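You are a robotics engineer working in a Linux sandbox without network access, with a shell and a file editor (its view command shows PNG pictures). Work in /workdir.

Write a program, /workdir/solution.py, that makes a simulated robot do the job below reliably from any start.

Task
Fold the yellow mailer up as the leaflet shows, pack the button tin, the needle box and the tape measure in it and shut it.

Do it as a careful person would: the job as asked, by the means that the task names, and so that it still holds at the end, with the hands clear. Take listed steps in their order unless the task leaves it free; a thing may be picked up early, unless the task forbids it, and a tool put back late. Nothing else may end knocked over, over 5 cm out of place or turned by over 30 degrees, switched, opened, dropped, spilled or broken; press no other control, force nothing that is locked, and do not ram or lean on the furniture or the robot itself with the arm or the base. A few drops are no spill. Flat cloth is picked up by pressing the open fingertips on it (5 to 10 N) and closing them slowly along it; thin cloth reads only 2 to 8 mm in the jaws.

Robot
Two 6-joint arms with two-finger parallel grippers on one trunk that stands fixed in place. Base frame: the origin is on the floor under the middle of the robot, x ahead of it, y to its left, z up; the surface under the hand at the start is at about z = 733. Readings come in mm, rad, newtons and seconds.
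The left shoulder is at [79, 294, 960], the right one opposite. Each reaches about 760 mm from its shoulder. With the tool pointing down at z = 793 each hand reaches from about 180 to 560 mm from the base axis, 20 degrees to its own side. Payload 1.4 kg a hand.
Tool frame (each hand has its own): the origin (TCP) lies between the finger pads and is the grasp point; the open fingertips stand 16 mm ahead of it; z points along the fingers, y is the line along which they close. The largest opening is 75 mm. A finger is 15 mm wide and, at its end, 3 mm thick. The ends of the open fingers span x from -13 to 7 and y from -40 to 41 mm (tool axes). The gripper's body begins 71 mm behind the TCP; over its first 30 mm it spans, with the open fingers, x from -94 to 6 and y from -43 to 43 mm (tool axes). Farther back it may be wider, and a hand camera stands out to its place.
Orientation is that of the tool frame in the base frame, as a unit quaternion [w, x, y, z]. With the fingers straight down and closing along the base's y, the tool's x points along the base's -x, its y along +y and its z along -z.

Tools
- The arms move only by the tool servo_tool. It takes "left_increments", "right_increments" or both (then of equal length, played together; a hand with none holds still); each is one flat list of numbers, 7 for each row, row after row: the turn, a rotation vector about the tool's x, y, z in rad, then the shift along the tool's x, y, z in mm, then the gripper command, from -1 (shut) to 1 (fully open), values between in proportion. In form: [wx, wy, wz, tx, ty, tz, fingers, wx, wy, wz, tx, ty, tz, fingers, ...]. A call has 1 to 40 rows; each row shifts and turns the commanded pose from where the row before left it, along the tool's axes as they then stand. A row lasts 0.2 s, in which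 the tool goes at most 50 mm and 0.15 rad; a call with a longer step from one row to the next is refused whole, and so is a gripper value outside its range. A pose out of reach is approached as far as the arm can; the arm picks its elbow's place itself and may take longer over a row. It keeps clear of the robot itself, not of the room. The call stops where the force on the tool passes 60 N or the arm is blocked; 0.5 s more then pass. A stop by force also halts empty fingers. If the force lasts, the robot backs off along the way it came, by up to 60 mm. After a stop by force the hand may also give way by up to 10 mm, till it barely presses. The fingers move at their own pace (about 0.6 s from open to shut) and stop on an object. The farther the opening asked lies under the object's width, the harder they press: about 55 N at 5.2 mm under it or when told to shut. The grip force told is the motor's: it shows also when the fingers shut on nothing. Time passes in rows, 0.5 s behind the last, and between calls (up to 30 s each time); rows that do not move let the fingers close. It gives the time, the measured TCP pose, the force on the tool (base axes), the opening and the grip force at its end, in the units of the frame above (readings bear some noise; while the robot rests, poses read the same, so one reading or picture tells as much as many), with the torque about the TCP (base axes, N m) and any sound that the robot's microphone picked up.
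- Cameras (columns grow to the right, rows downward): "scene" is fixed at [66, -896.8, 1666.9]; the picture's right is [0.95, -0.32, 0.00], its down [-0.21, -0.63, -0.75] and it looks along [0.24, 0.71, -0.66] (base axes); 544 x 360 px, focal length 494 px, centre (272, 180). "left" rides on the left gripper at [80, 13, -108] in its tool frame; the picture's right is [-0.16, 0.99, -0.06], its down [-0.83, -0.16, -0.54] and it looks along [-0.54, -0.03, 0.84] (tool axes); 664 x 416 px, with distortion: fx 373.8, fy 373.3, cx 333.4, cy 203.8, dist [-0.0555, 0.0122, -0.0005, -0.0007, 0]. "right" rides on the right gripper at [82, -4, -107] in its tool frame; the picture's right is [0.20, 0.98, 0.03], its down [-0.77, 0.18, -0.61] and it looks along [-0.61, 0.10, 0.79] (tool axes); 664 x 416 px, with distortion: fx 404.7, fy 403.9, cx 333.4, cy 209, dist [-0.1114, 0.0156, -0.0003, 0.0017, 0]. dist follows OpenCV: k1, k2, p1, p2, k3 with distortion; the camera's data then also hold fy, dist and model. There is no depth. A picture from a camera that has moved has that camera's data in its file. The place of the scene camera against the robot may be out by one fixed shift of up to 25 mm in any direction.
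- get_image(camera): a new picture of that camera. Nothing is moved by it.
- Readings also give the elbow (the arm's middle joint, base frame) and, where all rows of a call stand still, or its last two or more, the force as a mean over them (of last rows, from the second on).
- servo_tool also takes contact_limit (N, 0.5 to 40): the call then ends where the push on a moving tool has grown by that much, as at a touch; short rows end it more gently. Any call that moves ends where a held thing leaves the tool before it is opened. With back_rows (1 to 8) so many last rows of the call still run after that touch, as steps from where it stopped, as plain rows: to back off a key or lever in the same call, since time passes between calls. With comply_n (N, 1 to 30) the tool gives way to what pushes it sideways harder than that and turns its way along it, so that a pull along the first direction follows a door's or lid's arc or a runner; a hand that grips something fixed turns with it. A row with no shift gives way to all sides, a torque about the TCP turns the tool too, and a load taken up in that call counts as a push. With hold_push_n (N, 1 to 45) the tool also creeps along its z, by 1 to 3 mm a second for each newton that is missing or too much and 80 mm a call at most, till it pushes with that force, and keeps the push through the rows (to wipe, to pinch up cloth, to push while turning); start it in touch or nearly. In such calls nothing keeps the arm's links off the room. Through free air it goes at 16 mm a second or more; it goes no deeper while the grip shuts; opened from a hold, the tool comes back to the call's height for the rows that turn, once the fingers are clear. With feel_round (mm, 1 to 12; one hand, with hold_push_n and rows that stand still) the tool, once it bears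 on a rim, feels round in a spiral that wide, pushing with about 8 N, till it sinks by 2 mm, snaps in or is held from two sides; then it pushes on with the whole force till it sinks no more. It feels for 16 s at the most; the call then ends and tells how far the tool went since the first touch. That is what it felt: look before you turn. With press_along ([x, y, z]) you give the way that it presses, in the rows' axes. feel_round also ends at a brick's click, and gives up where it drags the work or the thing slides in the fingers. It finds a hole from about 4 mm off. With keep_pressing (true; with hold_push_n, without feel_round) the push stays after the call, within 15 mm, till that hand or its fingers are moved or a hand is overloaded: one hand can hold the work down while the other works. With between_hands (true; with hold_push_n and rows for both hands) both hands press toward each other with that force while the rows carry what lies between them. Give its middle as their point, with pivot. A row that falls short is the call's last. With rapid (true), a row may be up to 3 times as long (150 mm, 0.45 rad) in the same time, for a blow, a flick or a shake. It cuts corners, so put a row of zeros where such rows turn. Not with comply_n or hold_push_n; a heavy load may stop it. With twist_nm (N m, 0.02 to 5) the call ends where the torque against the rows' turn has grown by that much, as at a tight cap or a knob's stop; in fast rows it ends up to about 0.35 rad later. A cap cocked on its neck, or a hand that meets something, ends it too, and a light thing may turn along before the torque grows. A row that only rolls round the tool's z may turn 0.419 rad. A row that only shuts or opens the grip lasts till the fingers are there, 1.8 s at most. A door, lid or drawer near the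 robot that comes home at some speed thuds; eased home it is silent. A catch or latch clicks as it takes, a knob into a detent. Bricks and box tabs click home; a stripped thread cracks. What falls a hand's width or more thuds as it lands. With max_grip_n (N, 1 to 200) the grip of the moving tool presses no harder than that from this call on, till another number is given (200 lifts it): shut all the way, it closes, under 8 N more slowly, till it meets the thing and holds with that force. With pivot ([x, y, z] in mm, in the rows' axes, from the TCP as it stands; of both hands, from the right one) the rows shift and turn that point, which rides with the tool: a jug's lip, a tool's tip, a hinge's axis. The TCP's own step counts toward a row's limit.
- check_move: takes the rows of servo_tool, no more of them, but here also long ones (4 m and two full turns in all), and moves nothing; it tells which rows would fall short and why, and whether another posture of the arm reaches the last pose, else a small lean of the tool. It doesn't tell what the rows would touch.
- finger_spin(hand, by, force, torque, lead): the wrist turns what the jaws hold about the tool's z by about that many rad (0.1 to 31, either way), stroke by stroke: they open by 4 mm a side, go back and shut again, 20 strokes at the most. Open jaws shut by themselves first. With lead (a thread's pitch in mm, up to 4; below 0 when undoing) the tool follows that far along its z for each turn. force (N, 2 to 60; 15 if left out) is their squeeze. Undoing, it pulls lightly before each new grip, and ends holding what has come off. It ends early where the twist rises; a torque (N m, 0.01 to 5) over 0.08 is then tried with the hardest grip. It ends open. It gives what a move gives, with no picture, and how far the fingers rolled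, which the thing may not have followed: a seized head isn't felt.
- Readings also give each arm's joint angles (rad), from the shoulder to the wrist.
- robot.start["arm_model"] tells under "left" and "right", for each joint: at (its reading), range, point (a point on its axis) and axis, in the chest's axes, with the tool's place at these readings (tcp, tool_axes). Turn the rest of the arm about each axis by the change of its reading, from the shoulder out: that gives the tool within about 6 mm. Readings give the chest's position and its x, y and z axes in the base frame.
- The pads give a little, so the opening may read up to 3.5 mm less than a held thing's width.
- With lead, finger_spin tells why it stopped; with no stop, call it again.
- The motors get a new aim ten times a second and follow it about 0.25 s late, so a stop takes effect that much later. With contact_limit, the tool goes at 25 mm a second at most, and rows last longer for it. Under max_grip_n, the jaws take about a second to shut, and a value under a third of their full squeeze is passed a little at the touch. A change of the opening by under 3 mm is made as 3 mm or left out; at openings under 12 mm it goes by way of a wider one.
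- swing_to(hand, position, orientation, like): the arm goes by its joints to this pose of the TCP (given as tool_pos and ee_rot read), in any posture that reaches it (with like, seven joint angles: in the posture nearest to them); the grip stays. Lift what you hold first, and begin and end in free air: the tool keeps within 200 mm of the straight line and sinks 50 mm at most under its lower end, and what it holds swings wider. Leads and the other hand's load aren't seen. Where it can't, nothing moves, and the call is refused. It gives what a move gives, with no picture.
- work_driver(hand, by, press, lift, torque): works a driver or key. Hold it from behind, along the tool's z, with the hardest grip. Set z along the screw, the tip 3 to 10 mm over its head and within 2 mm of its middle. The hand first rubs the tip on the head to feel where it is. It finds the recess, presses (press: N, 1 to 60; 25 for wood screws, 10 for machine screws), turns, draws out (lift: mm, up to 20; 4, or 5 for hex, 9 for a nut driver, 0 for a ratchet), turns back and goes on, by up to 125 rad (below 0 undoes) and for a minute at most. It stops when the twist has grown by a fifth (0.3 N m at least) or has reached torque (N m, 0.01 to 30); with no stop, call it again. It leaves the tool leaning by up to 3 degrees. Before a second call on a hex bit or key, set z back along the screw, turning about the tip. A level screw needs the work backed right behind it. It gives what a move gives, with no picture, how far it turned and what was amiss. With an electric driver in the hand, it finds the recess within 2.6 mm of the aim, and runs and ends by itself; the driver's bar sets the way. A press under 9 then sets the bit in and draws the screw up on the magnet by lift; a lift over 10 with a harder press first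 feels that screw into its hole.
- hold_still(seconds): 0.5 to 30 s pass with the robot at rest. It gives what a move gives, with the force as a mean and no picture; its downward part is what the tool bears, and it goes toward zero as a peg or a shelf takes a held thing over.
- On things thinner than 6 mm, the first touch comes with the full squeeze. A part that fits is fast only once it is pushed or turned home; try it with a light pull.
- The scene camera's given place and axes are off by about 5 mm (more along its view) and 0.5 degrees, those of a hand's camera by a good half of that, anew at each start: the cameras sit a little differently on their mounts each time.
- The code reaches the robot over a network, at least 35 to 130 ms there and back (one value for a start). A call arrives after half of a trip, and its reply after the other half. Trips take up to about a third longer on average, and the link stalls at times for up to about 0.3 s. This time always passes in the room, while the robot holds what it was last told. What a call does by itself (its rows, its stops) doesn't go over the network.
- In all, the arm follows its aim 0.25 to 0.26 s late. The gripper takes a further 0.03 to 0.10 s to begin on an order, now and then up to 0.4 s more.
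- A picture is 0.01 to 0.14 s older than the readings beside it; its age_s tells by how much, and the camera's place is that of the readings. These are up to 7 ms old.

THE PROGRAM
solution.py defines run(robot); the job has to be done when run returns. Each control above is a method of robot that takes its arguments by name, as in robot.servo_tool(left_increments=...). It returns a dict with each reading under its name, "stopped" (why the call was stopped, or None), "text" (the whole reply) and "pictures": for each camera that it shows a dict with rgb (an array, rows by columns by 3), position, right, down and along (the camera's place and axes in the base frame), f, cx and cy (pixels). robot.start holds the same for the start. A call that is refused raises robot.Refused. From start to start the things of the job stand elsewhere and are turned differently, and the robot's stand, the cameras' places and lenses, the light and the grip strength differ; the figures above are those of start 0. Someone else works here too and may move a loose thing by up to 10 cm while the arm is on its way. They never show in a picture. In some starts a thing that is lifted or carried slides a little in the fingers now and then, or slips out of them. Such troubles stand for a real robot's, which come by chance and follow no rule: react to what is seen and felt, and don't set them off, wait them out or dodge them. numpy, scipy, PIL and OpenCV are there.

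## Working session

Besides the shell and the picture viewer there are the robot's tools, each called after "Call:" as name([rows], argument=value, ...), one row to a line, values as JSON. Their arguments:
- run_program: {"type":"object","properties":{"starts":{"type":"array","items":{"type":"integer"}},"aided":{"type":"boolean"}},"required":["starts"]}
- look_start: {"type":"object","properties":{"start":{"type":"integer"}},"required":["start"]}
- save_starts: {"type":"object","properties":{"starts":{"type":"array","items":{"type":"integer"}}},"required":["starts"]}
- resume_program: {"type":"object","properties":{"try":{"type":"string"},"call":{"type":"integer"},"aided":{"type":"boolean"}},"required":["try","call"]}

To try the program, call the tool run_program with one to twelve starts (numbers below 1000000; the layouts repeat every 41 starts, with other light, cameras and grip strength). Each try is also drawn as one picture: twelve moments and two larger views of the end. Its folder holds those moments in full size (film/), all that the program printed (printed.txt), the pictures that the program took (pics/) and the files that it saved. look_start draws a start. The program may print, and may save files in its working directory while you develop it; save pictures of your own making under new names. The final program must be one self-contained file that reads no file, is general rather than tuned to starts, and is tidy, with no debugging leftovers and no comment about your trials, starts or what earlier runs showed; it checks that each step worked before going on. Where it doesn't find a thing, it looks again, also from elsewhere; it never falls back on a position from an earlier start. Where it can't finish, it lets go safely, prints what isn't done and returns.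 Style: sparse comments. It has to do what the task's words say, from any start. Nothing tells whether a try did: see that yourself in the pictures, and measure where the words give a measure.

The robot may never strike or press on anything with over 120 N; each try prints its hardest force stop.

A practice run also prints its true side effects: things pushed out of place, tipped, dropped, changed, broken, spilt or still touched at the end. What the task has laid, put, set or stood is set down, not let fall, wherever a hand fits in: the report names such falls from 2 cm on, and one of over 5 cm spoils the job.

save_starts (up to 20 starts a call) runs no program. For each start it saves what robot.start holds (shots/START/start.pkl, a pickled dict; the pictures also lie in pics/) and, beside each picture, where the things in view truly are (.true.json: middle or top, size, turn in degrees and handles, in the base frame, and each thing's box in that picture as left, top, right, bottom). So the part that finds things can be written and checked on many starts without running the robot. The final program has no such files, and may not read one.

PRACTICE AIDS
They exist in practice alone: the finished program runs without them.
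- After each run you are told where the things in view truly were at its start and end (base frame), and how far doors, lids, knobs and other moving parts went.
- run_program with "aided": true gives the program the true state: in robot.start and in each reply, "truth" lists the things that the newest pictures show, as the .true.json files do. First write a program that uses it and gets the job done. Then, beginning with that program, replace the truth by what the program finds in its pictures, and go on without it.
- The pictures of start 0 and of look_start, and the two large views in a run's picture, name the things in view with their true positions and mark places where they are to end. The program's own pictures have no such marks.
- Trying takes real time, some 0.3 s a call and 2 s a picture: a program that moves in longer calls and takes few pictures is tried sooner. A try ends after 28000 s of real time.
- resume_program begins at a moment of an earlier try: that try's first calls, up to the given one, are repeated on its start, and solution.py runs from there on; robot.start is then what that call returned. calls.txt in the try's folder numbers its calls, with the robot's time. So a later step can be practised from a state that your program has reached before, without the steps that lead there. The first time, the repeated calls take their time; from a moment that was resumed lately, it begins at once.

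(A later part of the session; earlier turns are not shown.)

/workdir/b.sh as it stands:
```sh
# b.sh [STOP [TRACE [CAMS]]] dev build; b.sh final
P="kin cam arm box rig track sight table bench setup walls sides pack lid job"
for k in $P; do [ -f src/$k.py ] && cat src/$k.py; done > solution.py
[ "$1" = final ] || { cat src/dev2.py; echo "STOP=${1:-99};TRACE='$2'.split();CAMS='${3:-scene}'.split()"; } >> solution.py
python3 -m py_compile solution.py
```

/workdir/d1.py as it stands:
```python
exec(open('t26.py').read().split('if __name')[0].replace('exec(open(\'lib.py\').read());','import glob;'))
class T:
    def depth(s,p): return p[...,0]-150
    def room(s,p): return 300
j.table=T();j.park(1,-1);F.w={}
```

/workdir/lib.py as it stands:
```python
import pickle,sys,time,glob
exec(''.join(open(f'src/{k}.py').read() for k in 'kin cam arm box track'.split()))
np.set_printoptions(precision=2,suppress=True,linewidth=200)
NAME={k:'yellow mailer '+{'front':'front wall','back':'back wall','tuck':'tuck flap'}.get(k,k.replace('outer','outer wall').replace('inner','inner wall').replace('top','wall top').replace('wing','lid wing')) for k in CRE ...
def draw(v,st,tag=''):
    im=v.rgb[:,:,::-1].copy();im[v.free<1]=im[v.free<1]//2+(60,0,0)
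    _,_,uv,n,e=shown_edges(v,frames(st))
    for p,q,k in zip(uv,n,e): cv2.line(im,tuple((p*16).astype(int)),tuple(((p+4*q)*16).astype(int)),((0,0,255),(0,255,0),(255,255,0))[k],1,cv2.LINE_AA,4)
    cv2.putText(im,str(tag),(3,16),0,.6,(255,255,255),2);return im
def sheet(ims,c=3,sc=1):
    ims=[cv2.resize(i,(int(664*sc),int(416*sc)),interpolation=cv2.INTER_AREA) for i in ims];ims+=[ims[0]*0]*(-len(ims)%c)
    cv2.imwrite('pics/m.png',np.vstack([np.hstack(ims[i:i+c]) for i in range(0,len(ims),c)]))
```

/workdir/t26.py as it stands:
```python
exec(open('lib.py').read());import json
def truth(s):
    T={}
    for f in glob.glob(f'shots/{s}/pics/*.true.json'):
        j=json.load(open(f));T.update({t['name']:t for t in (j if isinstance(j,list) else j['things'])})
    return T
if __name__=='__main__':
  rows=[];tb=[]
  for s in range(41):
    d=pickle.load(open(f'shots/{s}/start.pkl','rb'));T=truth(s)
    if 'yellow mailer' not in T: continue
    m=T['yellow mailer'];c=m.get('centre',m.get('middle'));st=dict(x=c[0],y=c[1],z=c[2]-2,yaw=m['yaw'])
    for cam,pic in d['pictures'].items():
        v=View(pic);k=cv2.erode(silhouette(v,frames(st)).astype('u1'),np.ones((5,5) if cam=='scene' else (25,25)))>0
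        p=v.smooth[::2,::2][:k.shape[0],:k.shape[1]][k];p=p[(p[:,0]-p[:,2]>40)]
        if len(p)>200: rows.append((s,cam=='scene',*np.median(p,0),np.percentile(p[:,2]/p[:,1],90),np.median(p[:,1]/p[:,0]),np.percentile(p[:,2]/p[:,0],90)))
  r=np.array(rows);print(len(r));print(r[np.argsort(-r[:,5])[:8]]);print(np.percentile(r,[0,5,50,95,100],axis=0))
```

```bash
cd /workdir && cat dry.py drysteps.py lg.sh clear.py && sed -n 120,218p src/e13_full.py
```

```text
# dry.py [start]: runs solution.py on an ideal robot, reports reach and clearances
import sys,pickle,numpy as np,runpy
from scipy.spatial import cKDTree
from scipy.spatial.transform import Rotation as Rot
S={};exec(open('solution.py').read().split('import pickle')[0],S);chain,solve=S['chain'],S['solve_arm']
def cloud(h,p,R,gap):
    L=[]
    for z in np.arange(16,-60,-5.):
        t=np.interp(-z,[-16,5,50],[2.5,7,25]);xb=np.interp(-z,[-16,32,48],[-6,-50,-92])
        for x in np.linspace(xb,6,6):
            for s in(1,-1): L+=[(x,s*gap/2,z),(x,s*(gap/2+t),z)]
    L+=[(x,y,z) for x in np.linspace(-94,6,8) for y in np.linspace(-43,43,7) for z in(-71,-86)]
    L+=[(-44+32*np.cos(a),32*np.sin(a),z) for a in np.arange(0,6.28,.4) for z in range(-100,-200,-12)]
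    L+=[(88+x,y,-120+z) for x in(-13,13) for y in(-13,13) for z in(-13,13)]+[(x,0,-130) for x in range(0,80,10)]
    P=chain(h,solve(h,p,R)[0])[0];u=np.random.RandomState(0).randn(60,3);u*=38/np.linalg.norm(u,axis=1)[:,None]
    return np.r_[np.array(L)@R.T+p,P[3]+u,(P[3]+P[4])/2+u]
class Fake:
    class Refused(Exception): pass
    def __init__(s,n):
        s.start=pickle.load(open(f'shots/{n}/start.pkl','rb'));s.r=dict(s.start,text='t:',stopped=None);s.w={};s.C={};s.todo={'left':[],'right':[]}
        for h in s.todo: s.C[h]=[cloud(h,np.array(s.r[h+'_tool_pos']),S['from_quat'](s.r[h+'_ee_rot']),75)]*2
    def servo_tool(s,**k):
        def low(n,v,lim):
            if v<lim: s.w[n]=round(float(min(v,s.w.get(n,1e9))),2 if lim<1 else None)
        rows={h:np.reshape(k[h+'_increments'],(-1,7)) for h in('left','right') if h+'_increments' in k}
        for i in range(len(next(iter(rows.values())))):
            for h in rows:
                r=rows[h][i];low('step',50-np.linalg.norm(r[3:6]),0);low('turn',.15-np.linalg.norm(r[:3]),0);gap=(r[6]+1)*37.5
                (p,R),qa=s.todo[h].pop(0);a,A=chain(h,qa)[2:]
                b,B=chain(h,qa+(solve(h,p,R)[0]-qa)*S['FLEX']/(1+S['FLEX']))[2:];q=Rot.from_matrix(B).as_quat()
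                s.r.update({h+'_tool_pos':list(b),h+'_ee_rot':[q[3],*q[:3]],h+'_opening':gap})
                low(h[0]+'room',solve(h,p,R)[1],.08);s.C[h]=c,_=cloud(h,p,R,gap),cloud(h,a,A,gap)
                low(h[0]+'body',np.hypot(np.maximum(c[:,0]-135,0),np.maximum(abs(c[:,2]-835)-50,0)).min(),18)
            D=lambda a,b:cKDTree(a).query(b)[0].min()
            low('cc',D(s.C['left'][0],s.C['right'][0]),35)
            for h in rows: low('ca',D(s.C[h][0],s.C['left' if h=='right' else 'right'][1]),15)
        return dict(s.r)
    def tell(s,tag):
        print(tag,s.w or '',end='; ');s.w={}
    def hold_still(s,**k): return dict(s.r)
    def get_image(s,camera): return dict(s.r,truth=[])
F=Fake(37);Rig=S['Rig'];orders=Rig.orders;cmd=Rig.command;row=Rig.row;QS={'left':[],'right':[]}
def command(g,h,pose):
    o=cmd(g,h,pose);QS[h].append((o.p,o.R,g.q[h]));return o
def row2(g,h,pose):
    r=row(g,h,pose);F.todo[h].append((g.sent[h],min(QS[h][-200:],key=lambda k:np.linalg.norm(k[0]-pose.p)+100*np.linalg.norm(k[1]-pose.R))[2]));return r
Rig.row,Rig.command=row2,command
j=S['Job'](F);j.box.update(z=735,x=float(sys.argv[1]));globals().update({k:v for k,v in S.items() if k not in globals()})
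j.views=lambda *s:(F.w and F.tell(sys._getframe(1).f_code.co_name)) or []
exec(sys.argv[2] if len(sys.argv)>2 else open('drysteps.py').read());F.tell('end');print()
exec(open('d1.py').read());j.table.front=float(sys.argv[1])-110
RES={'crease_back_ear':lambda h:{h+' back ear':86},'raise_back':lambda h:{'back':j.box['back']+17},'start_front':lambda h:{'front':20},'raise_front':lambda h:{'front':j.box['front']+50 if j.box['front']<50 else 82},'sweep_front_ear':lambda h:{h+' front ear':min(85,j.box[h+' front ear']+70)}}
w0=j.rig.wait;j.rig.wait=lambda t:j.box.update(RES.get(step.__name__,lambda h:{})(HAND[args[0]]))
j.look=lambda *a,**k:F.w and F.tell(sys._getframe(1).f_code.co_name);g0=j.grip;j.grip=lambda *a,**k:g0(*a,**k)+6
l0=j.lock_side;j.lock_side=lambda s:(l0(s),j.box.update({HAND[s]+k:min(90,j.box[HAND[s]+k]+50) for k in(' outer',' top',' inner')}))
for step,*args in j.steps()[3:]:
    print('<%s>'%step.__name__,end=' ');step(*args);F.w and F.tell('')
# lg.sh [start glob] [grep pattern] : logs of the newest run
n=$(ls runs | tail -1 | cut -c1-3); for d in runs/${n}_start${1:-*}; do echo "== $d"; grep -E "${2:-.}" $d/log.txt | cut -c1-230; done
exec(open('reach.py').read()+open('src/box.py').read())
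from scipy.spatial import cKDTree
np.set_printoptions(precision=1,suppress=True,linewidth=200)
PTS={}
for k,(_,_,_,o) in PANELS.items():
    c=o[:,:2].astype('f4');g=[(x,y,0) for x in np.arange(c[:,0].min(),c[:,0].max(),4) for y in np.arange(c[:,1].min(),c[:,1].max(),4) if cv2.pointPolygonTest(c,(float(x),float(y)),False)>0]
    g+=[a+(b-a)*t for a,b in zip(o,np.roll(o,1,0)) for t in np.linspace(0,1,int(np.linalg.norm(a-b)/2)+2)]
    PTS[k]=np.array(g)
def bx(X,lo,hi):
    d=np.maximum(vec(*lo)-X,X-vec(*hi));return np.linalg.norm(np.maximum(d,0),axis=1)+np.minimum(d.max(1),0)
def sdf(X,gap):
    x,y,z=X.T;y=abs(y)-gap/2
    t=np.interp(-z,[-16,5,50,71],[2.5,7,25,25]);xb=np.interp(-z,[-16,32,48],[-6,-50,-92])
    d=np.stack([z-16,-71-z,x-6,(xb-x)*.72,-y,(y-t)*.95],1)
    f=np.linalg.norm(np.maximum(d,0),axis=1)+np.minimum(d.max(1),0)
    return dict(fin=f,body=bx(X,(-94,-43,-101),(6,43,-71)),wrist=bx(X,(-76,-32,-200),(-12,32,-100)),cam=bx(X,(0,-15,-135),(101,15,-107)))
def clear(p,st,ang,gap=0,skip=(),lim=8,pad=(0,0,0)):
    R=stance(*st) if isinstance(st,tuple) else st;t=vec(*p)-R[:,1]*np.sign(R[:,1]@vec(*pad))*gap/2-R@TIP;o={}
    for k,(A,b) in fold(ang).items():
        X=(PTS[k]@A.T+b-t)@R
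        if k in skip: X=X[X[:,2]<0]
        if len(X):
          for n,d in sdf(X,gap).items():
            if d.min()-1.5<lim:o[k+'/'+n]=round(d.min()-1.5)
    M=rz(-90);c=cloud('right',vec(400,0,735)+M@t,M@R,gap);c=c[((c-vec(400,0,735)-M@t)@M@R)[:,2]<-10]
    if c[:,2].min()-735<lim:o['table']=round(c[:,2].min()-735)
    return o
def cs(a): return np.cos(np.radians(a)),np.sin(np.radians(a))
def chk(p,st,ang,gap=0,skip=(),X=(335,370,400,440),cy=0,pad=(0,0,0)):
    R=stance(*st) if isinstance(st,tuple) else st
    print(np.round(p).astype(int),st if isinstance(st,tuple) else '',*[room(vec(*p)-R[:,1]*np.sign(R[:,1]@vec(*pad))*gap/2,st,cx,cy,gap) for cx in X],clear(p,st,ang,gap,skip,pad=pad))
def body(p,st,F,cx,cy=0):
    M=rz(-90);R=M@stance(*st);t=vec(cx,cy,735)+M@vec(*p)-R@TIP
    q,r=solve_arm('right',t,R);P,A,p_,R_=chain('right',q);w=np.cross(A,p_+R_@TIP-P)@(M@vec(*F))/STIFFNESS
    t,R=chain('right',q+w)[2:];c=cloud('right',t,R,0)
    return '%4d/%-3d'%(np.hypot(np.maximum(c[:,0]-135,0),np.maximum(abs(c[:,2]-835)-50,0)).min(),np.degrees(min(r,solve_arm('right',t,R)[1])))
def cmd(s,p,st,F,gap=0,cx=437,cy=0):
    h='right' if s>0 else 'left';m=vec(s,1,1);M=rz(-90);R=M@(m[:,None]*(stance(*st) if isinstance(st,tuple) else st)*vec(1,s,1));t=vec(cx,cy,735)+M@(m*p)-R@TIP
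    q,r=solve_arm(h,t,R);P,A,p_,R_=chain(h,q);w=np.cross(A,p_+R_@TIP-P)@(M@(m*F))/STIFFNESS
    t2,R2=chain(h,q+w)[2:];c=cloud(h,t2,R2,gap)
    return c,cloud(h,t,R,gap),(c-t2)@R2,min(r,solve_arm(h,t2,R2)[1]),np.hypot(np.maximum(c[:,0]-135,0),np.maximum(abs(c[:,2]-835)-50,0)).min()
def pair(a,b,**k):
    A,B=cmd(-1,*a,**k),cmd(1,*b,**k);d,i=cKDTree(A[0]).query(B[0]);j=d.argmin()
    print(a,b[1],'cc %d'%d[j],A[2][i[j]].round(),B[2][j].round(),'aa %d'%cKDTree(A[1]).query(B[1])[0].min(),'room %d %d body %d %d'%(np.degrees(A[3]),np.degrees(B[3]),A[4],B[4]))
    def tuckp(s,th=0,t=0,gap=0,out=0,F=(0,0,0),tilt=50):
        p,R=on('tuck',{'lid':th,'tuck':t},(58+out*.77,228.7+19+out*.64,0))
        return Q(s,p,rx(th+t)@stance(0,180,tilt),gap,F=F)
    def aside(s): g.go({HAND[s]:Q(s,(200,20,200),(-20,180,45),40)})
    def free():
        drop(1);up(1,190);up(-1,190);aside(1);aside(-1);d.see('free','left','right','scene',frame=True,hands=[])
    def wing(s):
        h,o=HAND[s],HAND[-s]
        g.go({o:[tuckp(-s,gap=40,out=60),tuckp(-s,gap=40)],h:[wingp(s,0,40,70),wingp(s,0,40)]});g.go({o:tuckp(-s),h:wingp(s,0)},rest=3)
        g.go({o:tuckp(-s,F=(0,0,-7))});d.see('pinch','left','right')
        g.go({h:[wingp(s,w) for w in range(10,116,15)]});wait(3);d.see('115',h,'scene')
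        g.go({h:[wingp(s,w) for w in (100,85,70)]});g.go({h:[wingp(s,70,30),wingp(s,68,30,75)]});d.see('rel',h,'scene')
        def q(x,gap,F=0,z=66):
            p,R=on('lid',{},(x,114+z,-6));return Q(s,p,rx(A('back wall',88)-90)@stance(0,180,55),gap,(0,1,0),(-F,0,0))
        g.go({h:[q(150,40,0,110),q(118,39)]})
        H=lambda F:tuckp(-s,F=(-F,0,-7))
        g.go({h:[q(104,38,1),q(92,37,3)],o:[H(1),H(3)]},40)
        g.go({h:q(55,35,3),o:H(3)},40);d.see('in',h,'scene')
        g.go({h:q(45,26,1),o:H(1)},40);wait(5);d.see('sq',h,'scene')
        g.go({h:[q(48,48),q(55,70),q(120,70),q(150,70,0,110)],o:H(0)},70);d.see('rel',h,'scene')
        drop(-s);aside(1);aside(-1);d.see('free','left','right','scene',frame=True,hands=[])
    def tuck(s):
        h=HAND[s];clamp(-s)
        g.go({h:[tuckp(s,gap=40,out=60),tuckp(s,gap=40)]});g.go({h:tuckp(s)},rest=3)
        g.go({h:[tuckp(s,-t/6,t,F=(0,min(t/10,3),0)) for t in np.linspace(10,94,7)]},60);d.see('94',h,'scene')
        g.go({h:[tuckp(s,-8,75,F=(0,1.5,0)),tuckp(s,0,50)]});drop(s);aside(s);drop(-s);d.see('rel',h,'scene',frame=True,hands=[])
    def tp(s,th,t,k=1,off=0,help=0,r=33):
        p,R=on('tuck',{'lid':th,'tuck':t},(12,228.7+r,-1.5));n=R[:,2];S=stance(-10,np.interp(th+t,(90,150),(160,120)),45);c,sn=cs(t)
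        N=np.clip(5.7*(t-45),0,250)/r;T=(min(8.7*th,165+th)-help-N*(r+114.7*c))/114.7/sn
        return Q(s,p-n*(off+abs(n@S)@(6,2.5,0)),S,0,F=k*(N*n+T*R[:,1]))
    def straddle(s,th,N=0,B=0,off=0,gap=54):
        S=stance(-54,180,57);j=S[:,1]*np.sign(S[1,1])*gap;c,sn=cs(th);n=vec(0,c,sn)
        y=60.5+6*abs(S[1,0])-j[1];z=56.5+(1.5+6*abs(S[:,0]@n)-(y-59)*c)/sn
        return Q(s,vec(15-j[0],y+off,z+off),S,gap,(0,-1,0),-N*n-vec(0,B,0))
    def lower(s):
        h,o=HAND[s],HAND[-s];up(-s,100,30);aside(-s)
        g.go({h:[tuckp(s,0,45,gap=40,out=60),tuckp(s,0,45,gap=40)]});g.go({h:tuckp(s,0,45)},rest=3)
        g.go({h:[tuckp(s,0,45,F=(0,0,-6)),tuckp(s,15,45,F=(0,0,-5)),tuckp(s,29,45,F=(0,0,-3.5))]},50);d.see('a',h,'scene')
        g.go({o:[tp(-s,29,45,0,50),tp(-s,29,45,0,10)]});g.go({o:tp(-s,29,45,0).moved(push=(0,0,-2))},30);d.see('b',o,'scene')
        g.go({h:tuckp(s,29,45)});g.go({h:[tuckp(s,29,45,gap=30)]*2+[tuckp(s,29,45,gap=30).moved(W(s,70,0,0))]});d.see('c',o,'scene')
        g.go({h:straddle(s,55,off=15).moved(W(s,150,0,30))})
        for th,t in((35,56),(45,57),(55,58)):
            g.go({o:tp(-s,th,t)},50);d.see((th,t),h,'scene',o,hands=[o])
        g.go({h:[straddle(s,55,off=18),straddle(s,55,off=6)]});d.see('str',h,'scene',o)
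    def shut(s):
        h,o=HAND[s],HAND[-s]
        for th,t,M in((55,58,0),(55,72,0),(55,86,20),(56,98,100),(58,107,170),(64,107,190),(70,106,200),(75,102,220)):
            p=tp(-s,th,t,help=M);N=M/35
            g.go({o:p,h:straddle(s,th,N,max(0,(d.M.T@p.push)[1]-N*cs(th)[0]-.5))},40);d.see((th,t),h,'scene',o)
    def home(s):
        h,o=HAND[s],HAND[-s]
        g.go({h:straddle(s,76,10,0),o:tp(-s,70,104,.6,help=200)},40);d.see('a',o,'scene')
        g.go({h:straddle(s,78,10,0),o:tp(-s,68,90,0,5)},40);d.see('b',o,'scene')
        q=lambda y,z,F=0:Q(-s,(12,y,z),(-30,150,30),0,F=(0,0,-F))
        g.go({o:[q(-85,110),q(-45,110)]});d.see('c',o,'scene')
        for z,F in((80,2),(70,3),(62,4),(60,8),(60,16)):
            g.go({o:q(-45,z,F)},40,rest=2);d.see((z,F),o,'scene')
            if z==70: g.go({h:[straddle(s,78),straddle(s,78,off=10),straddle(s,78,off=10).moved(W(s,120,0,60))]})
        g.go({o:[q(-45,62),q(-45,130)]},60);d.see('up',o,'scene');wait(20);d.see('late',o,'scene')
    def peek(s):
        h=HAND[s];up(s,110);g.go({h:Q(s,(40,-5,70),(-150,30,8),74)});d.see('peek',h,hands=[])
    def seat(s,n=0):
        h=HAND[s];up(s,70);d.see('up',h,hands=[])
        q=lambda z,F=0:Q(s,(89.5,-4,z),(-90,90,27),0,F=(0,0,-F))
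        g.go({h:[q(70),q(63)]})
        for F in (6,20,28):
            g.go({h:q(59,F)},rest=3);d.see(F,h,hands=[h]);print(A('right outer wall'),A('right wall top'),A('right inner wall'))
        g.go({h:[q(59),q(90)]});d.see('up',h,hands=[])
    d.step(drag,360,0)
    d.step(ear,1)
    d.step(ear,-1)
    d.step(back,-1)
    d.step(drag,430,0)
    d.step(start,-1)
    d.step(front,1)
    if A('front wall',90)<70: return d.save()
    d.step(sweep,1)
    d.step(drop,-1)
    d.step(sweep,-1)
    d.step(drop,1)
    d.step(prop,-1)
    d.step(roll,1)
    d.step(lock,1)
    d.step(seat,1)
    d.step(seat,1,2)
    d.step(wall,1)
    d.step(drop,-1,2)
    d.step(park,-1)
    d.step(roll,-1)
    d.step(lock,-1)
    d.step(seat,-1)
    d.step(free)
    d.step(wing,1)
    d.step(wing,-1)
    d.step(tuck,1)
    d.step(lower,1)
    d.step(shut,1)
    d.step(home,1)
    d.save()
```

```bash
cd /workdir && sed -n 1,25p src/e13_full.py && sed -n 104,120p src/e13_full.py && cat d1.py reach.py
```

```text
HAND={1:'right',-1:'left'}
def cs(a): return np.cos(np.radians(a)),np.sin(np.radians(a))
def run(robot):
    d=Dev(robot);g=d.rig;Q=d.Q
    W=lambda s,*v:d.M@(vec(s,1,1)*v)
    A=lambda k,dflt=0:d.T.get('yellow mailer '+k,{}).get('now',dflt)
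    def wait(t): g.last=d.robot.hold_still(seconds=t)
    def hold(s,x,y,st=(-90,180,35),z=3,F=20,Fy=0):
        h=HAND[s];up(s,100)
        g.go({h:[Q(s,(x,y,z+90),st),Q(s,(x,y,z+8),st)]})
        g.go({h:[Q(s,(x,y,z+1),st),Q(s,(x,y,z+1),st,F=(0,0,-F)),Q(s,(x,y,z+1),st,F=(0,Fy,-F))]},30)
    def up(s,z=70,x=0):
        h=HAND[s];g.go({h:[g.aim[h].moved(),g.aim[h].moved(d.M@(s*x,0,max(0,d.o[2]+z-g.aim[h].p[2])))]})
    def park(s): up(s,100);g.go({HAND[s]:Q(s,(170,-20,150),(-90,180,15),74)})
    def about(p,c,R,F=(0,0,0)):
        c=d.o+d.M@c;R=d.M@R@d.M.T
        return Pose(c+R@(p.p-c),R@p.R,p.gap,d.M@vec(*F))
    def pry(s,hinge,edge,y,top,N=6):
        h=HAND[s];q=lambda p,F=(0,0,0):Q(s,p,(-90,180,7),60,(1,0,0),F);L=edge-hinge
        g.go({h:[q((edge+10,y,70)),q((edge+5,y,8))]})
        g.go({h:[q((edge+4,y,0),(0,0,-2)),q((edge,y,0),(-2,0,-4)),q((edge,y,0),(-N,0,-4))]},25)
        def arc(a,r,F=0,T=0):
            c,n=cs(a);return q((hinge+r*c,y,1+r*n),(-F*c-T*n,0,-F*n+T*c))
        g.go({h:[arc(a,L,N,min(a,25)/25) for a in np.linspace(0,top,5)]},50,rest=1);d.see('pry',h,hands=[h])
    def ear(s):
        g.play({h:[g.aim[h].moved(gap=14)]*2});tell('14')
        q=lambda z,gap,F=(0,0,0):Q(s,(95,-2,z),(-90,90,27),gap,F=F)
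        g.go({h:q(14,14)});tell('up')
        g.play({h:[g.aim[h].moved(gap=0)]*8},max_grip_n=10);tell('soft')
        for F in (8,16,24):
            g.go({h:q(14,0,(3,0,-F))},rest=3);tell(-F)
        g.go({h:g.at(h).moved(gap=0)},rest=2)
        g.go({h:g.aim[h].moved(gap=35)},rest=2,max_grip_n=200);tell('rel')
    def wall(s):
        h=HAND[s];up(s,90);q=lambda z,gap,F=0:Q(s,(95,-(z-25)*.45,z),(-90,90,26),gap,F=(0,0,-F))
        g.go({h:[q(80,36),q(25,36)]});g.go({h:q(25,0)},rest=3);g.go({h:q(25,0,16)});d.see('wall',h,hands=[h])
    def on(panel,ang,p):
        R,t=fold(dict(ang,back=90))[panel];return R@vec(*p)+t,R
    def wingp(s,w,gap=0,r=26,F=(0,0,0)):
        p,R=on('right wing',{'right wing':w},(87+r,114+78+max(0,r-26)*.8,0))
        return Q(s,p,rx(A('back wall',88)-90)@stance(-w,180-w,52),gap,F=F)
    def tuckp(s,th=0,t=0,gap=0,out=0,F=(0,0,0),tilt=50):
exec(open('t26.py').read().split('if __name')[0].replace('exec(open(\'lib.py\').read());','import glob;'))
class T:
    def depth(s,p): return p[...,0]-150
    def room(s,p): return 300
j.table=T();j.park(1,-1);F.w={}
exec(open('src/kin.py').read()+open('src/arm.py').read()+open('src/rig.py').read())
solve=solve_arm
exec(open('dry.py').read().split("S['solve_arm']\n")[1].split('class Fake')[0])
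def room(p,st,cx,cy=0,gap=0):
    M=rz(-90);R=M@(stance(*st) if isinstance(st,tuple) else st);t=vec(cx,cy,735)+M@vec(*p)-R@TIP
    q,r=solve_arm('right',t,R);c=cloud('right',t,R,gap)
    b=np.hypot(np.maximum(c[:,0]-135,0),np.maximum(abs(c[:,2]-835)-50,0)).min()
    m=np.minimum(q-LOW,HIGH-q);j=str(m.argmin()) if m.min()<=r+1e-9 else 's'
    return '%4d%s%s'%(np.degrees(r),':'+j,'B' if b<15 else ' ')
def show(p,st,X=(330,370,410,450),**k): print(p,st if isinstance(st,tuple) else '',*[room(p,st,cx,**k) for cx in X])
```

```bash
cd /workdir && sed -i 's/orders=Rig.orders;//' dry.py && sh b.sh 99 && python3 dry.py 405
```

```text
<crease_back_ear> <crease_back_ear> <raise_back> <start_front> <raise_front> <sweep_front_ear> <sweep_front_ear> <fold_side> <fold_side> end ; 
```

Call:
resume_program(try="074_start7", call=447, aided=true)

```text
start 7: the program ran to its end; ended at 962 s after 177 calls; force stops 0; side effects: none; picture: runs/078_start7/film.png
truly, at the start (base frame, mm): yellow mailer middle [553.0, -67.0, 728.0], turned 76.0 degrees; button tin middle [671.0, -401.0, 738.0], turned -22.0 degrees; yellow mailer inside top [549.0, -66.0, 729.0], turned 76.0 degrees; needle box middle [584.0, 292.0, 736.0], turned -95.0 degrees; tape measure middle [413.0, 263.0, 736.0], turned -35.0 degrees; yellow mailer right lid wing middle [411.0, 79.0, 728.0], turned to 0.0 degrees (shut 90.0, open 0.0); yellow mailer tuck flap middle [308.0, -5.0, 728.0], turned to -0.0 degrees (shut 90.0, open 0.0); yellow mailer lid middle [386.0, -25.0, 728.0], turned to -0.0 degrees (shut 90.0, open 0.0); yellow mailer right back ear middle [500.0, 71.0, 728.0], turned to 0.0 degrees (shut 90.0, open 0.0); yellow mailer back wall middle [469.0, -46.0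, 728.0], turned to -0.0 degrees (shut 90.0, open 0.0); yellow mailer left lid wing middle [359.0, -128.0, 728.0], turned to 0.0 degrees (shut 90.0, open 0.0); yellow mailer right wall top middle [591.0, 85.0, 728.0], turned to 0.0 degrees (shut 90.0, open 0.0); yellow mailer right outer wall middle [584.0, 55.0, 728.0], turned to -0.0 degrees (shut 90.0, open 0.0); yellow mailer right inner wall middle [599.0, 115.0, 728.0], turned to 0.0 degrees (shut 90.0, open 0.0); yellow mailer left inner wall middle [507.0, -248.0, 728.0], turned to 0.0 degrees (shut 90.0, open 0.0); yellow mailer left back ear middle [441.0, -163.0, 728.0], turned to 0.0 degrees (shut 90.0, open 0.0)
truly, at the end (base frame, mm): yellow mailer middle [412.0, -6.0, 728.0], turned -89.0 degrees; button tin middle [671.0, -401.0, 738.0], turned -22.0 degrees; yellow mailer inside top [416.0, -6.0, 729.0], turned -89.0 degrees; needle box middle [419.0, 380.0, 736.0], turned 9.0 degrees; yellow mailer right wall top middle [414.0, -102.0, 783.0], turned to 92.3 degrees (shut 90.0, open 0.0); yellow mailer left wall top middle [409.0, 89.0, 783.0], turned to 94.9 degrees (shut 90.0, open 0.0); yellow mailer right front ear middle [381.0, -102.0, 754.0], turned to 89.5 degrees (shut 90.0, open 0.0); yellow mailer right outer wall middle [414.0, -105.0, 756.0], turned to 89.5 degrees (shut 90.0, open 0.0); yellow mailer right inner wall middle [414.0, -98.0, 756.0], turned to 87.0 degrees (shut 90.0, open 0.0); yellow mailer left inner wall middle [409.0, 86.0, 755.0], turned to 85.5 degrees (shut 90.0, open 0.0); yellow mailer left outer wall middle [409.0, 92.0, 756.0], turned to 89.6 degrees (shut 90.0, open 0.0); yellow mailer left lid wing middle [470.0, 102.0, 842.0], turned to 0.0 degrees (shut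 90.0, open 0.0); yellow mailer right lid wing middle [475.0, -112.0, 842.0], turned to -0.3 degrees (shut 90.0, open 0.0); yellow mailer front wall middle [352.0, -8.0, 755.0], turned to 89.5 degrees (shut 90.0, open 0.0); yellow mailer lid middle [472.0, -5.0, 840.0], turned to -1.0 degrees (shut 90.0, open 0.0); yellow mailer back wall middle [471.0, -5.0, 756.0], turned to 89.7 degrees (shut 90.0, open 0.0)
truly, parts that move: yellow mailer right lid wing turns from 90 (shut) to 0 (open) degrees: 0 at the start, -0.4 to 0 on the way, -0.3 at the end; yellow mailer tuck flap turns from 90 (shut) to 0 (open) degrees: -0 at the start, -0 to -0 on the way, -0 at the end; yellow mailer lid turns from 90 (shut) to 0 (open) degrees: -0 at the start, -1.1 to -0 on the way, -1 at the end; yellow mailer right back ear turns from 90 (shut) to 0 (open) degrees: 0 at the start, 0 to 89.8 on the way, 89.5 at the end; yellow mailer back wall turns from 90 (shut) to 0 (open) degrees: -0 at the start, -0 to 89.9 on the way, 89.7 at the end; yellow mailer left lid wing turns from 90 (shut) to 0 (open) degrees: 0 at the start, 0 to 0 on the way, 0 at the end; yellow mailer right wall top turns from 90 (shut) to 0 (open) degrees: 0 at the start, -0.1 to 93.7 on the way, 92.3 at the end; yellow mailer right outer wall turns from 90 (shut) to 0 (open) degrees: -0 at the start, -0.5 to 90.4 on the way, 89.5 at the end
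```

```bash
cd /workdir && sh lg.sh
```

```text
== runs/078_start7
resumed /workdir/ck2/7_363.5_169.6_892.2_345.6_-85.5_808.7_691.5.pkl [363.4 169.7 892.3 345.5 -85.5 808.9 691.5]
 452  697s find_mailer 935 0.87: f=82 b=38~38 box(398,-1,-90) err(1,-1,-1) r e(-2,3,2) P(0,0,0) g74
 459  708s fold_side 354 0.75: b=89 Ro=0~-0 Rt=-0~-0 Ri=0~-0 box(399,-1,-89) err(1,0,0) r e(-3,3,2) P(0,0,0) g74 l e(4,-5,-2) P(0,0,-16) g2
      bear 8.6
 485  749s fold_side 374 0.80: f=84 Ro=0~89 Rt=76~90 Ri=0~71 box(400,0,-89) err(3,0,0) l e(5,-3,-1) P(0,0,-16) g2
  ! 491 ['heard: click, click']
 494  766s fold_side: box(400,0,-89) err(3,0,0) l e(-5,-1,0) P(0,0,0) g36
CK 10 fold_side 1 call 494
 500  773s find_mailer 908 0.84: b=90~90 Ro=90 Rt=93 Ri=86 RbE=90 box(401,-4,-88) err(1,0,0) r e(-3,2,1) P(0,0,0) g75
 505  780s fold_side 365 0.81: f=88 Lo=1~0 Lt=-0~0 Li=0~0 box(400,-2,-88) err(0,1,0) r e(-2,5,1) P(0,0,-16) g9
      bear 11.2
  ! 524 ['heard: click, click']
 531  816s fold_side 350 0.82: Lo=1~89 Lt=81~88 Li=0~70 LfE=90 box(400,-5,-88) err(2,-1,0) r e(-1,4,1) P(0,0,-16) g9
      bear 0.0
 559  859s fold_side 351 0.83: Lo=1~88 Lt=84~73 Li=0~85 box(400,-5,-88) err(2,-1,0) r e(-1,4,1) P(0,0,-16) g9
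      bear 0.0
 587  901s fold_side 359 0.83: Lo=1~89 Lt=85~93 Li=0~65 box(401,-4,-88) err(2,0,0) r e(-2,4,1) P(0,0,-16) g9
      bear 0.0
 615  944s fold_side 358 0.84: Lo=1~89 Lt=87~92 Li=0~85 box(401,-5,-88) err(2,-1,0) r e(-1,4,1) P(0,0,-16) g9
 624  961s fold_side: box(401,-5,-88) err(2,-1,0)
CK 11 fold_side -1 call 624
real 561s
```

```bash
cd /workdir && grep -E "fold_side|lock_side" runs/075_start7/log.txt | cut -c1-200 | tail -30; grep -E "fold_side|click" runs/077_start7/log.txt | cut -c1-200 | tail; cat lk.py
```

```text
 465  709s fold_side 364 0.76: Ro=0~-0 Rt=-0~-0 Ri=0~-0 box(400,-2,-89) err(2,0,0) r e(-2,4,4) P(0,0,0) g74 l e(4,-5,-2) P(0,0,-16) g2
 503  731s   lock_side+8: Ri=108 box(400,-2,-89) err(2,-1,0) r e(-4,-3,-1) P(0,0,0) g15 l e(5,-3,-1) P(0,0,-16) g2
 508  737s   lock_side+10: Ri=112 box(400,-2,-89) err(2,-1,0) r e(-1,-3,-1) P(3,0,-24) g8 l e(5,-3,-1) P(0,0,-16) g2
 512  740s   lock_side+11: box(400,-2,-89) err(2,-1,0) l e(5,-3,-1) P(0,0,-16) g2
 517  743s   lock_side+8: Rt=65 Ri=109 box(400,-2,-89) err(2,-1,0) l e(5,-3,-1) P(0,0,-16) g2
 522  749s   lock_side+10: Rt=68 Ri=112 box(400,-2,-89) err(2,-1,0) r e(-1,-5,-8) P(3,0,-24) g9 l e(5,-3,-1) P(0,0,-16) g2
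 526  752s   lock_side+11: box(400,-2,-89) err(2,-1,0) l e(5,-3,-1) P(0,0,-16) g2
 531  755s   lock_side+8: Rt=63 box(400,-2,-89) err(2,-1,0) l e(6,-2,-1) P(0,0,-16) g2
 536  761s   lock_side+10: Ro=90 Rt=65 Ri=115 box(400,-2,-89) err(2,-1,0) r e(-1,-2,1) P(3,0,-24) g9 l e(5,-3,-1) P(0,0,-16) g2
 540  764s   lock_side+11: box(400,-2,-89) err(2,-1,0) l e(5,-3,-1) P(0,0,-16) g2
 546  771s fold_side 357 0.85: Ro=90~53 Rt=39~51 Ri=68~57 box(400,-2,-89) err(2,-2,0) r e(-3,2,2) P(0,0,0) g75 l e(5,-3,-1) P(0,0,-16) g2
  ! 484 ['heard: click, click']
# lk.py RUN n... : redo looks offline, draw -> pics/m.png
import pickle,sys,glob,os,time
exec(open('solution.py').read().split('import pickle')[0]);exec(open('lib.py').read().split('\n',2)[2])
SHORT=lambda k:''.join({'left':'L','right':'R','front':'f','back':'b','ear':'E','outer':'o','inner':'i','top':'t','wing':'W'}.get(w,w) for w in k.split())
def load(run,n):
    run=sorted(glob.glob(f'runs/{run}*'))[0];d=pickle.load(open(f'{run}/look{int(n):04d}.pkl','rb'))
    calls=[int(l.split()[0]) for l in open(run+'/calls.txt') if 'get_image' in l];pics=sorted(glob.glob(run+'/pics/*.png'),key=lambda f:int(f.split('/')[-1].split('_')[0]))
    of=dict(zip(calls[::-1],pics[::-1]));views=[]
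    for i,v in enumerate(d['views']):
        f=of[int(n)-len(d['views'])+1+i];assert v['hand'] in f
        w=View(dict(rgb=cv2.imread(f)[:,:,::-1],f=v['f'][0],fy=v['f'][1],cx=v['c'][0]+.5,cy=v['c'][1]+.5,dist=v['dist'],position=v['p'],right=v['R'][:,0],down=v['R'][:,1],along=v['R'][:,2]),np.median(d['tints'][v['hand']],0))
        w.free=np.unpackbits(v['free']).reshape(w.free.shape).astype('f4');w.hide([]);w.hand=v['hand'];views.append(w)
    d['views']=views;T=d['T'];m=T.get('yellow mailer')
    d['true']={**d['after'],**{k:T[NAME[k]]['now'] for k in CREASES if NAME[k] in T}}
    if m: d['true'].update(zip(PLACE,vec(*m['centre'][:2],m['yaw'])+d['off']))
    return d
def redo(d,ranges=None):
    j=Job.__new__(Job);j.box=dict(d['before']);j.views=lambda *s:d['views']
    return j.look([],d['ranges'] if ranges is None else ranges)
def diff(a,b,lim=2): return ' '.join('%s=%.0f(%.0f)'%(SHORT(k),a[k],b[k]) for k in a if abs(a[k]-b[k])>=lim)
if __name__=='__main__':
    ims=[]
    for n in sys.argv[2:]:
        d=load(sys.argv[1],n)
        try: fit=redo(d);print(n,fit.met,round(fit.share,2),'before',diff(d['before'],d['true']),'| after',diff(fit.state,d['true']));ims+=[draw(v,fit.state,n) for v in fit.views]
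        except Trouble as e: print(n,e,diff(d['before'],d['true']));ims+=[draw(v,d['true'],n) for v in d['views']]
    sheet(ims,2,1 if len(ims)<=4 else .75)
```

```bash
cd /workdir && python3 lk.py 078_start7 485 531 559
```

```text
485 374 0.8 before f=90(84) Rt=-0(76) RbE=87(84) | after x=400(398) Ro=89(0) Rt=90(76) Ri=71(0)
531 350 0.82 before Rt=90(93) Ri=90(87) RbE=87(90) Lt=0(81) LfE=94(90) | after Ro=92(90) Rt=89(93) RbE=87(90) Lo=89(1) Lt=88(81) Li=70(0) LfE=94(90)
559 351 0.83 before Rt=90(94) Ri=90(87) RbE=87(90) Lo=89(1) Lt=88(84) Li=70(0) LfE=94(90) | after Ro=93(90) Rt=88(94) RbE=87(90) Lo=88(1) Lt=73(84) Li=85(0) LfE=94(90)
```

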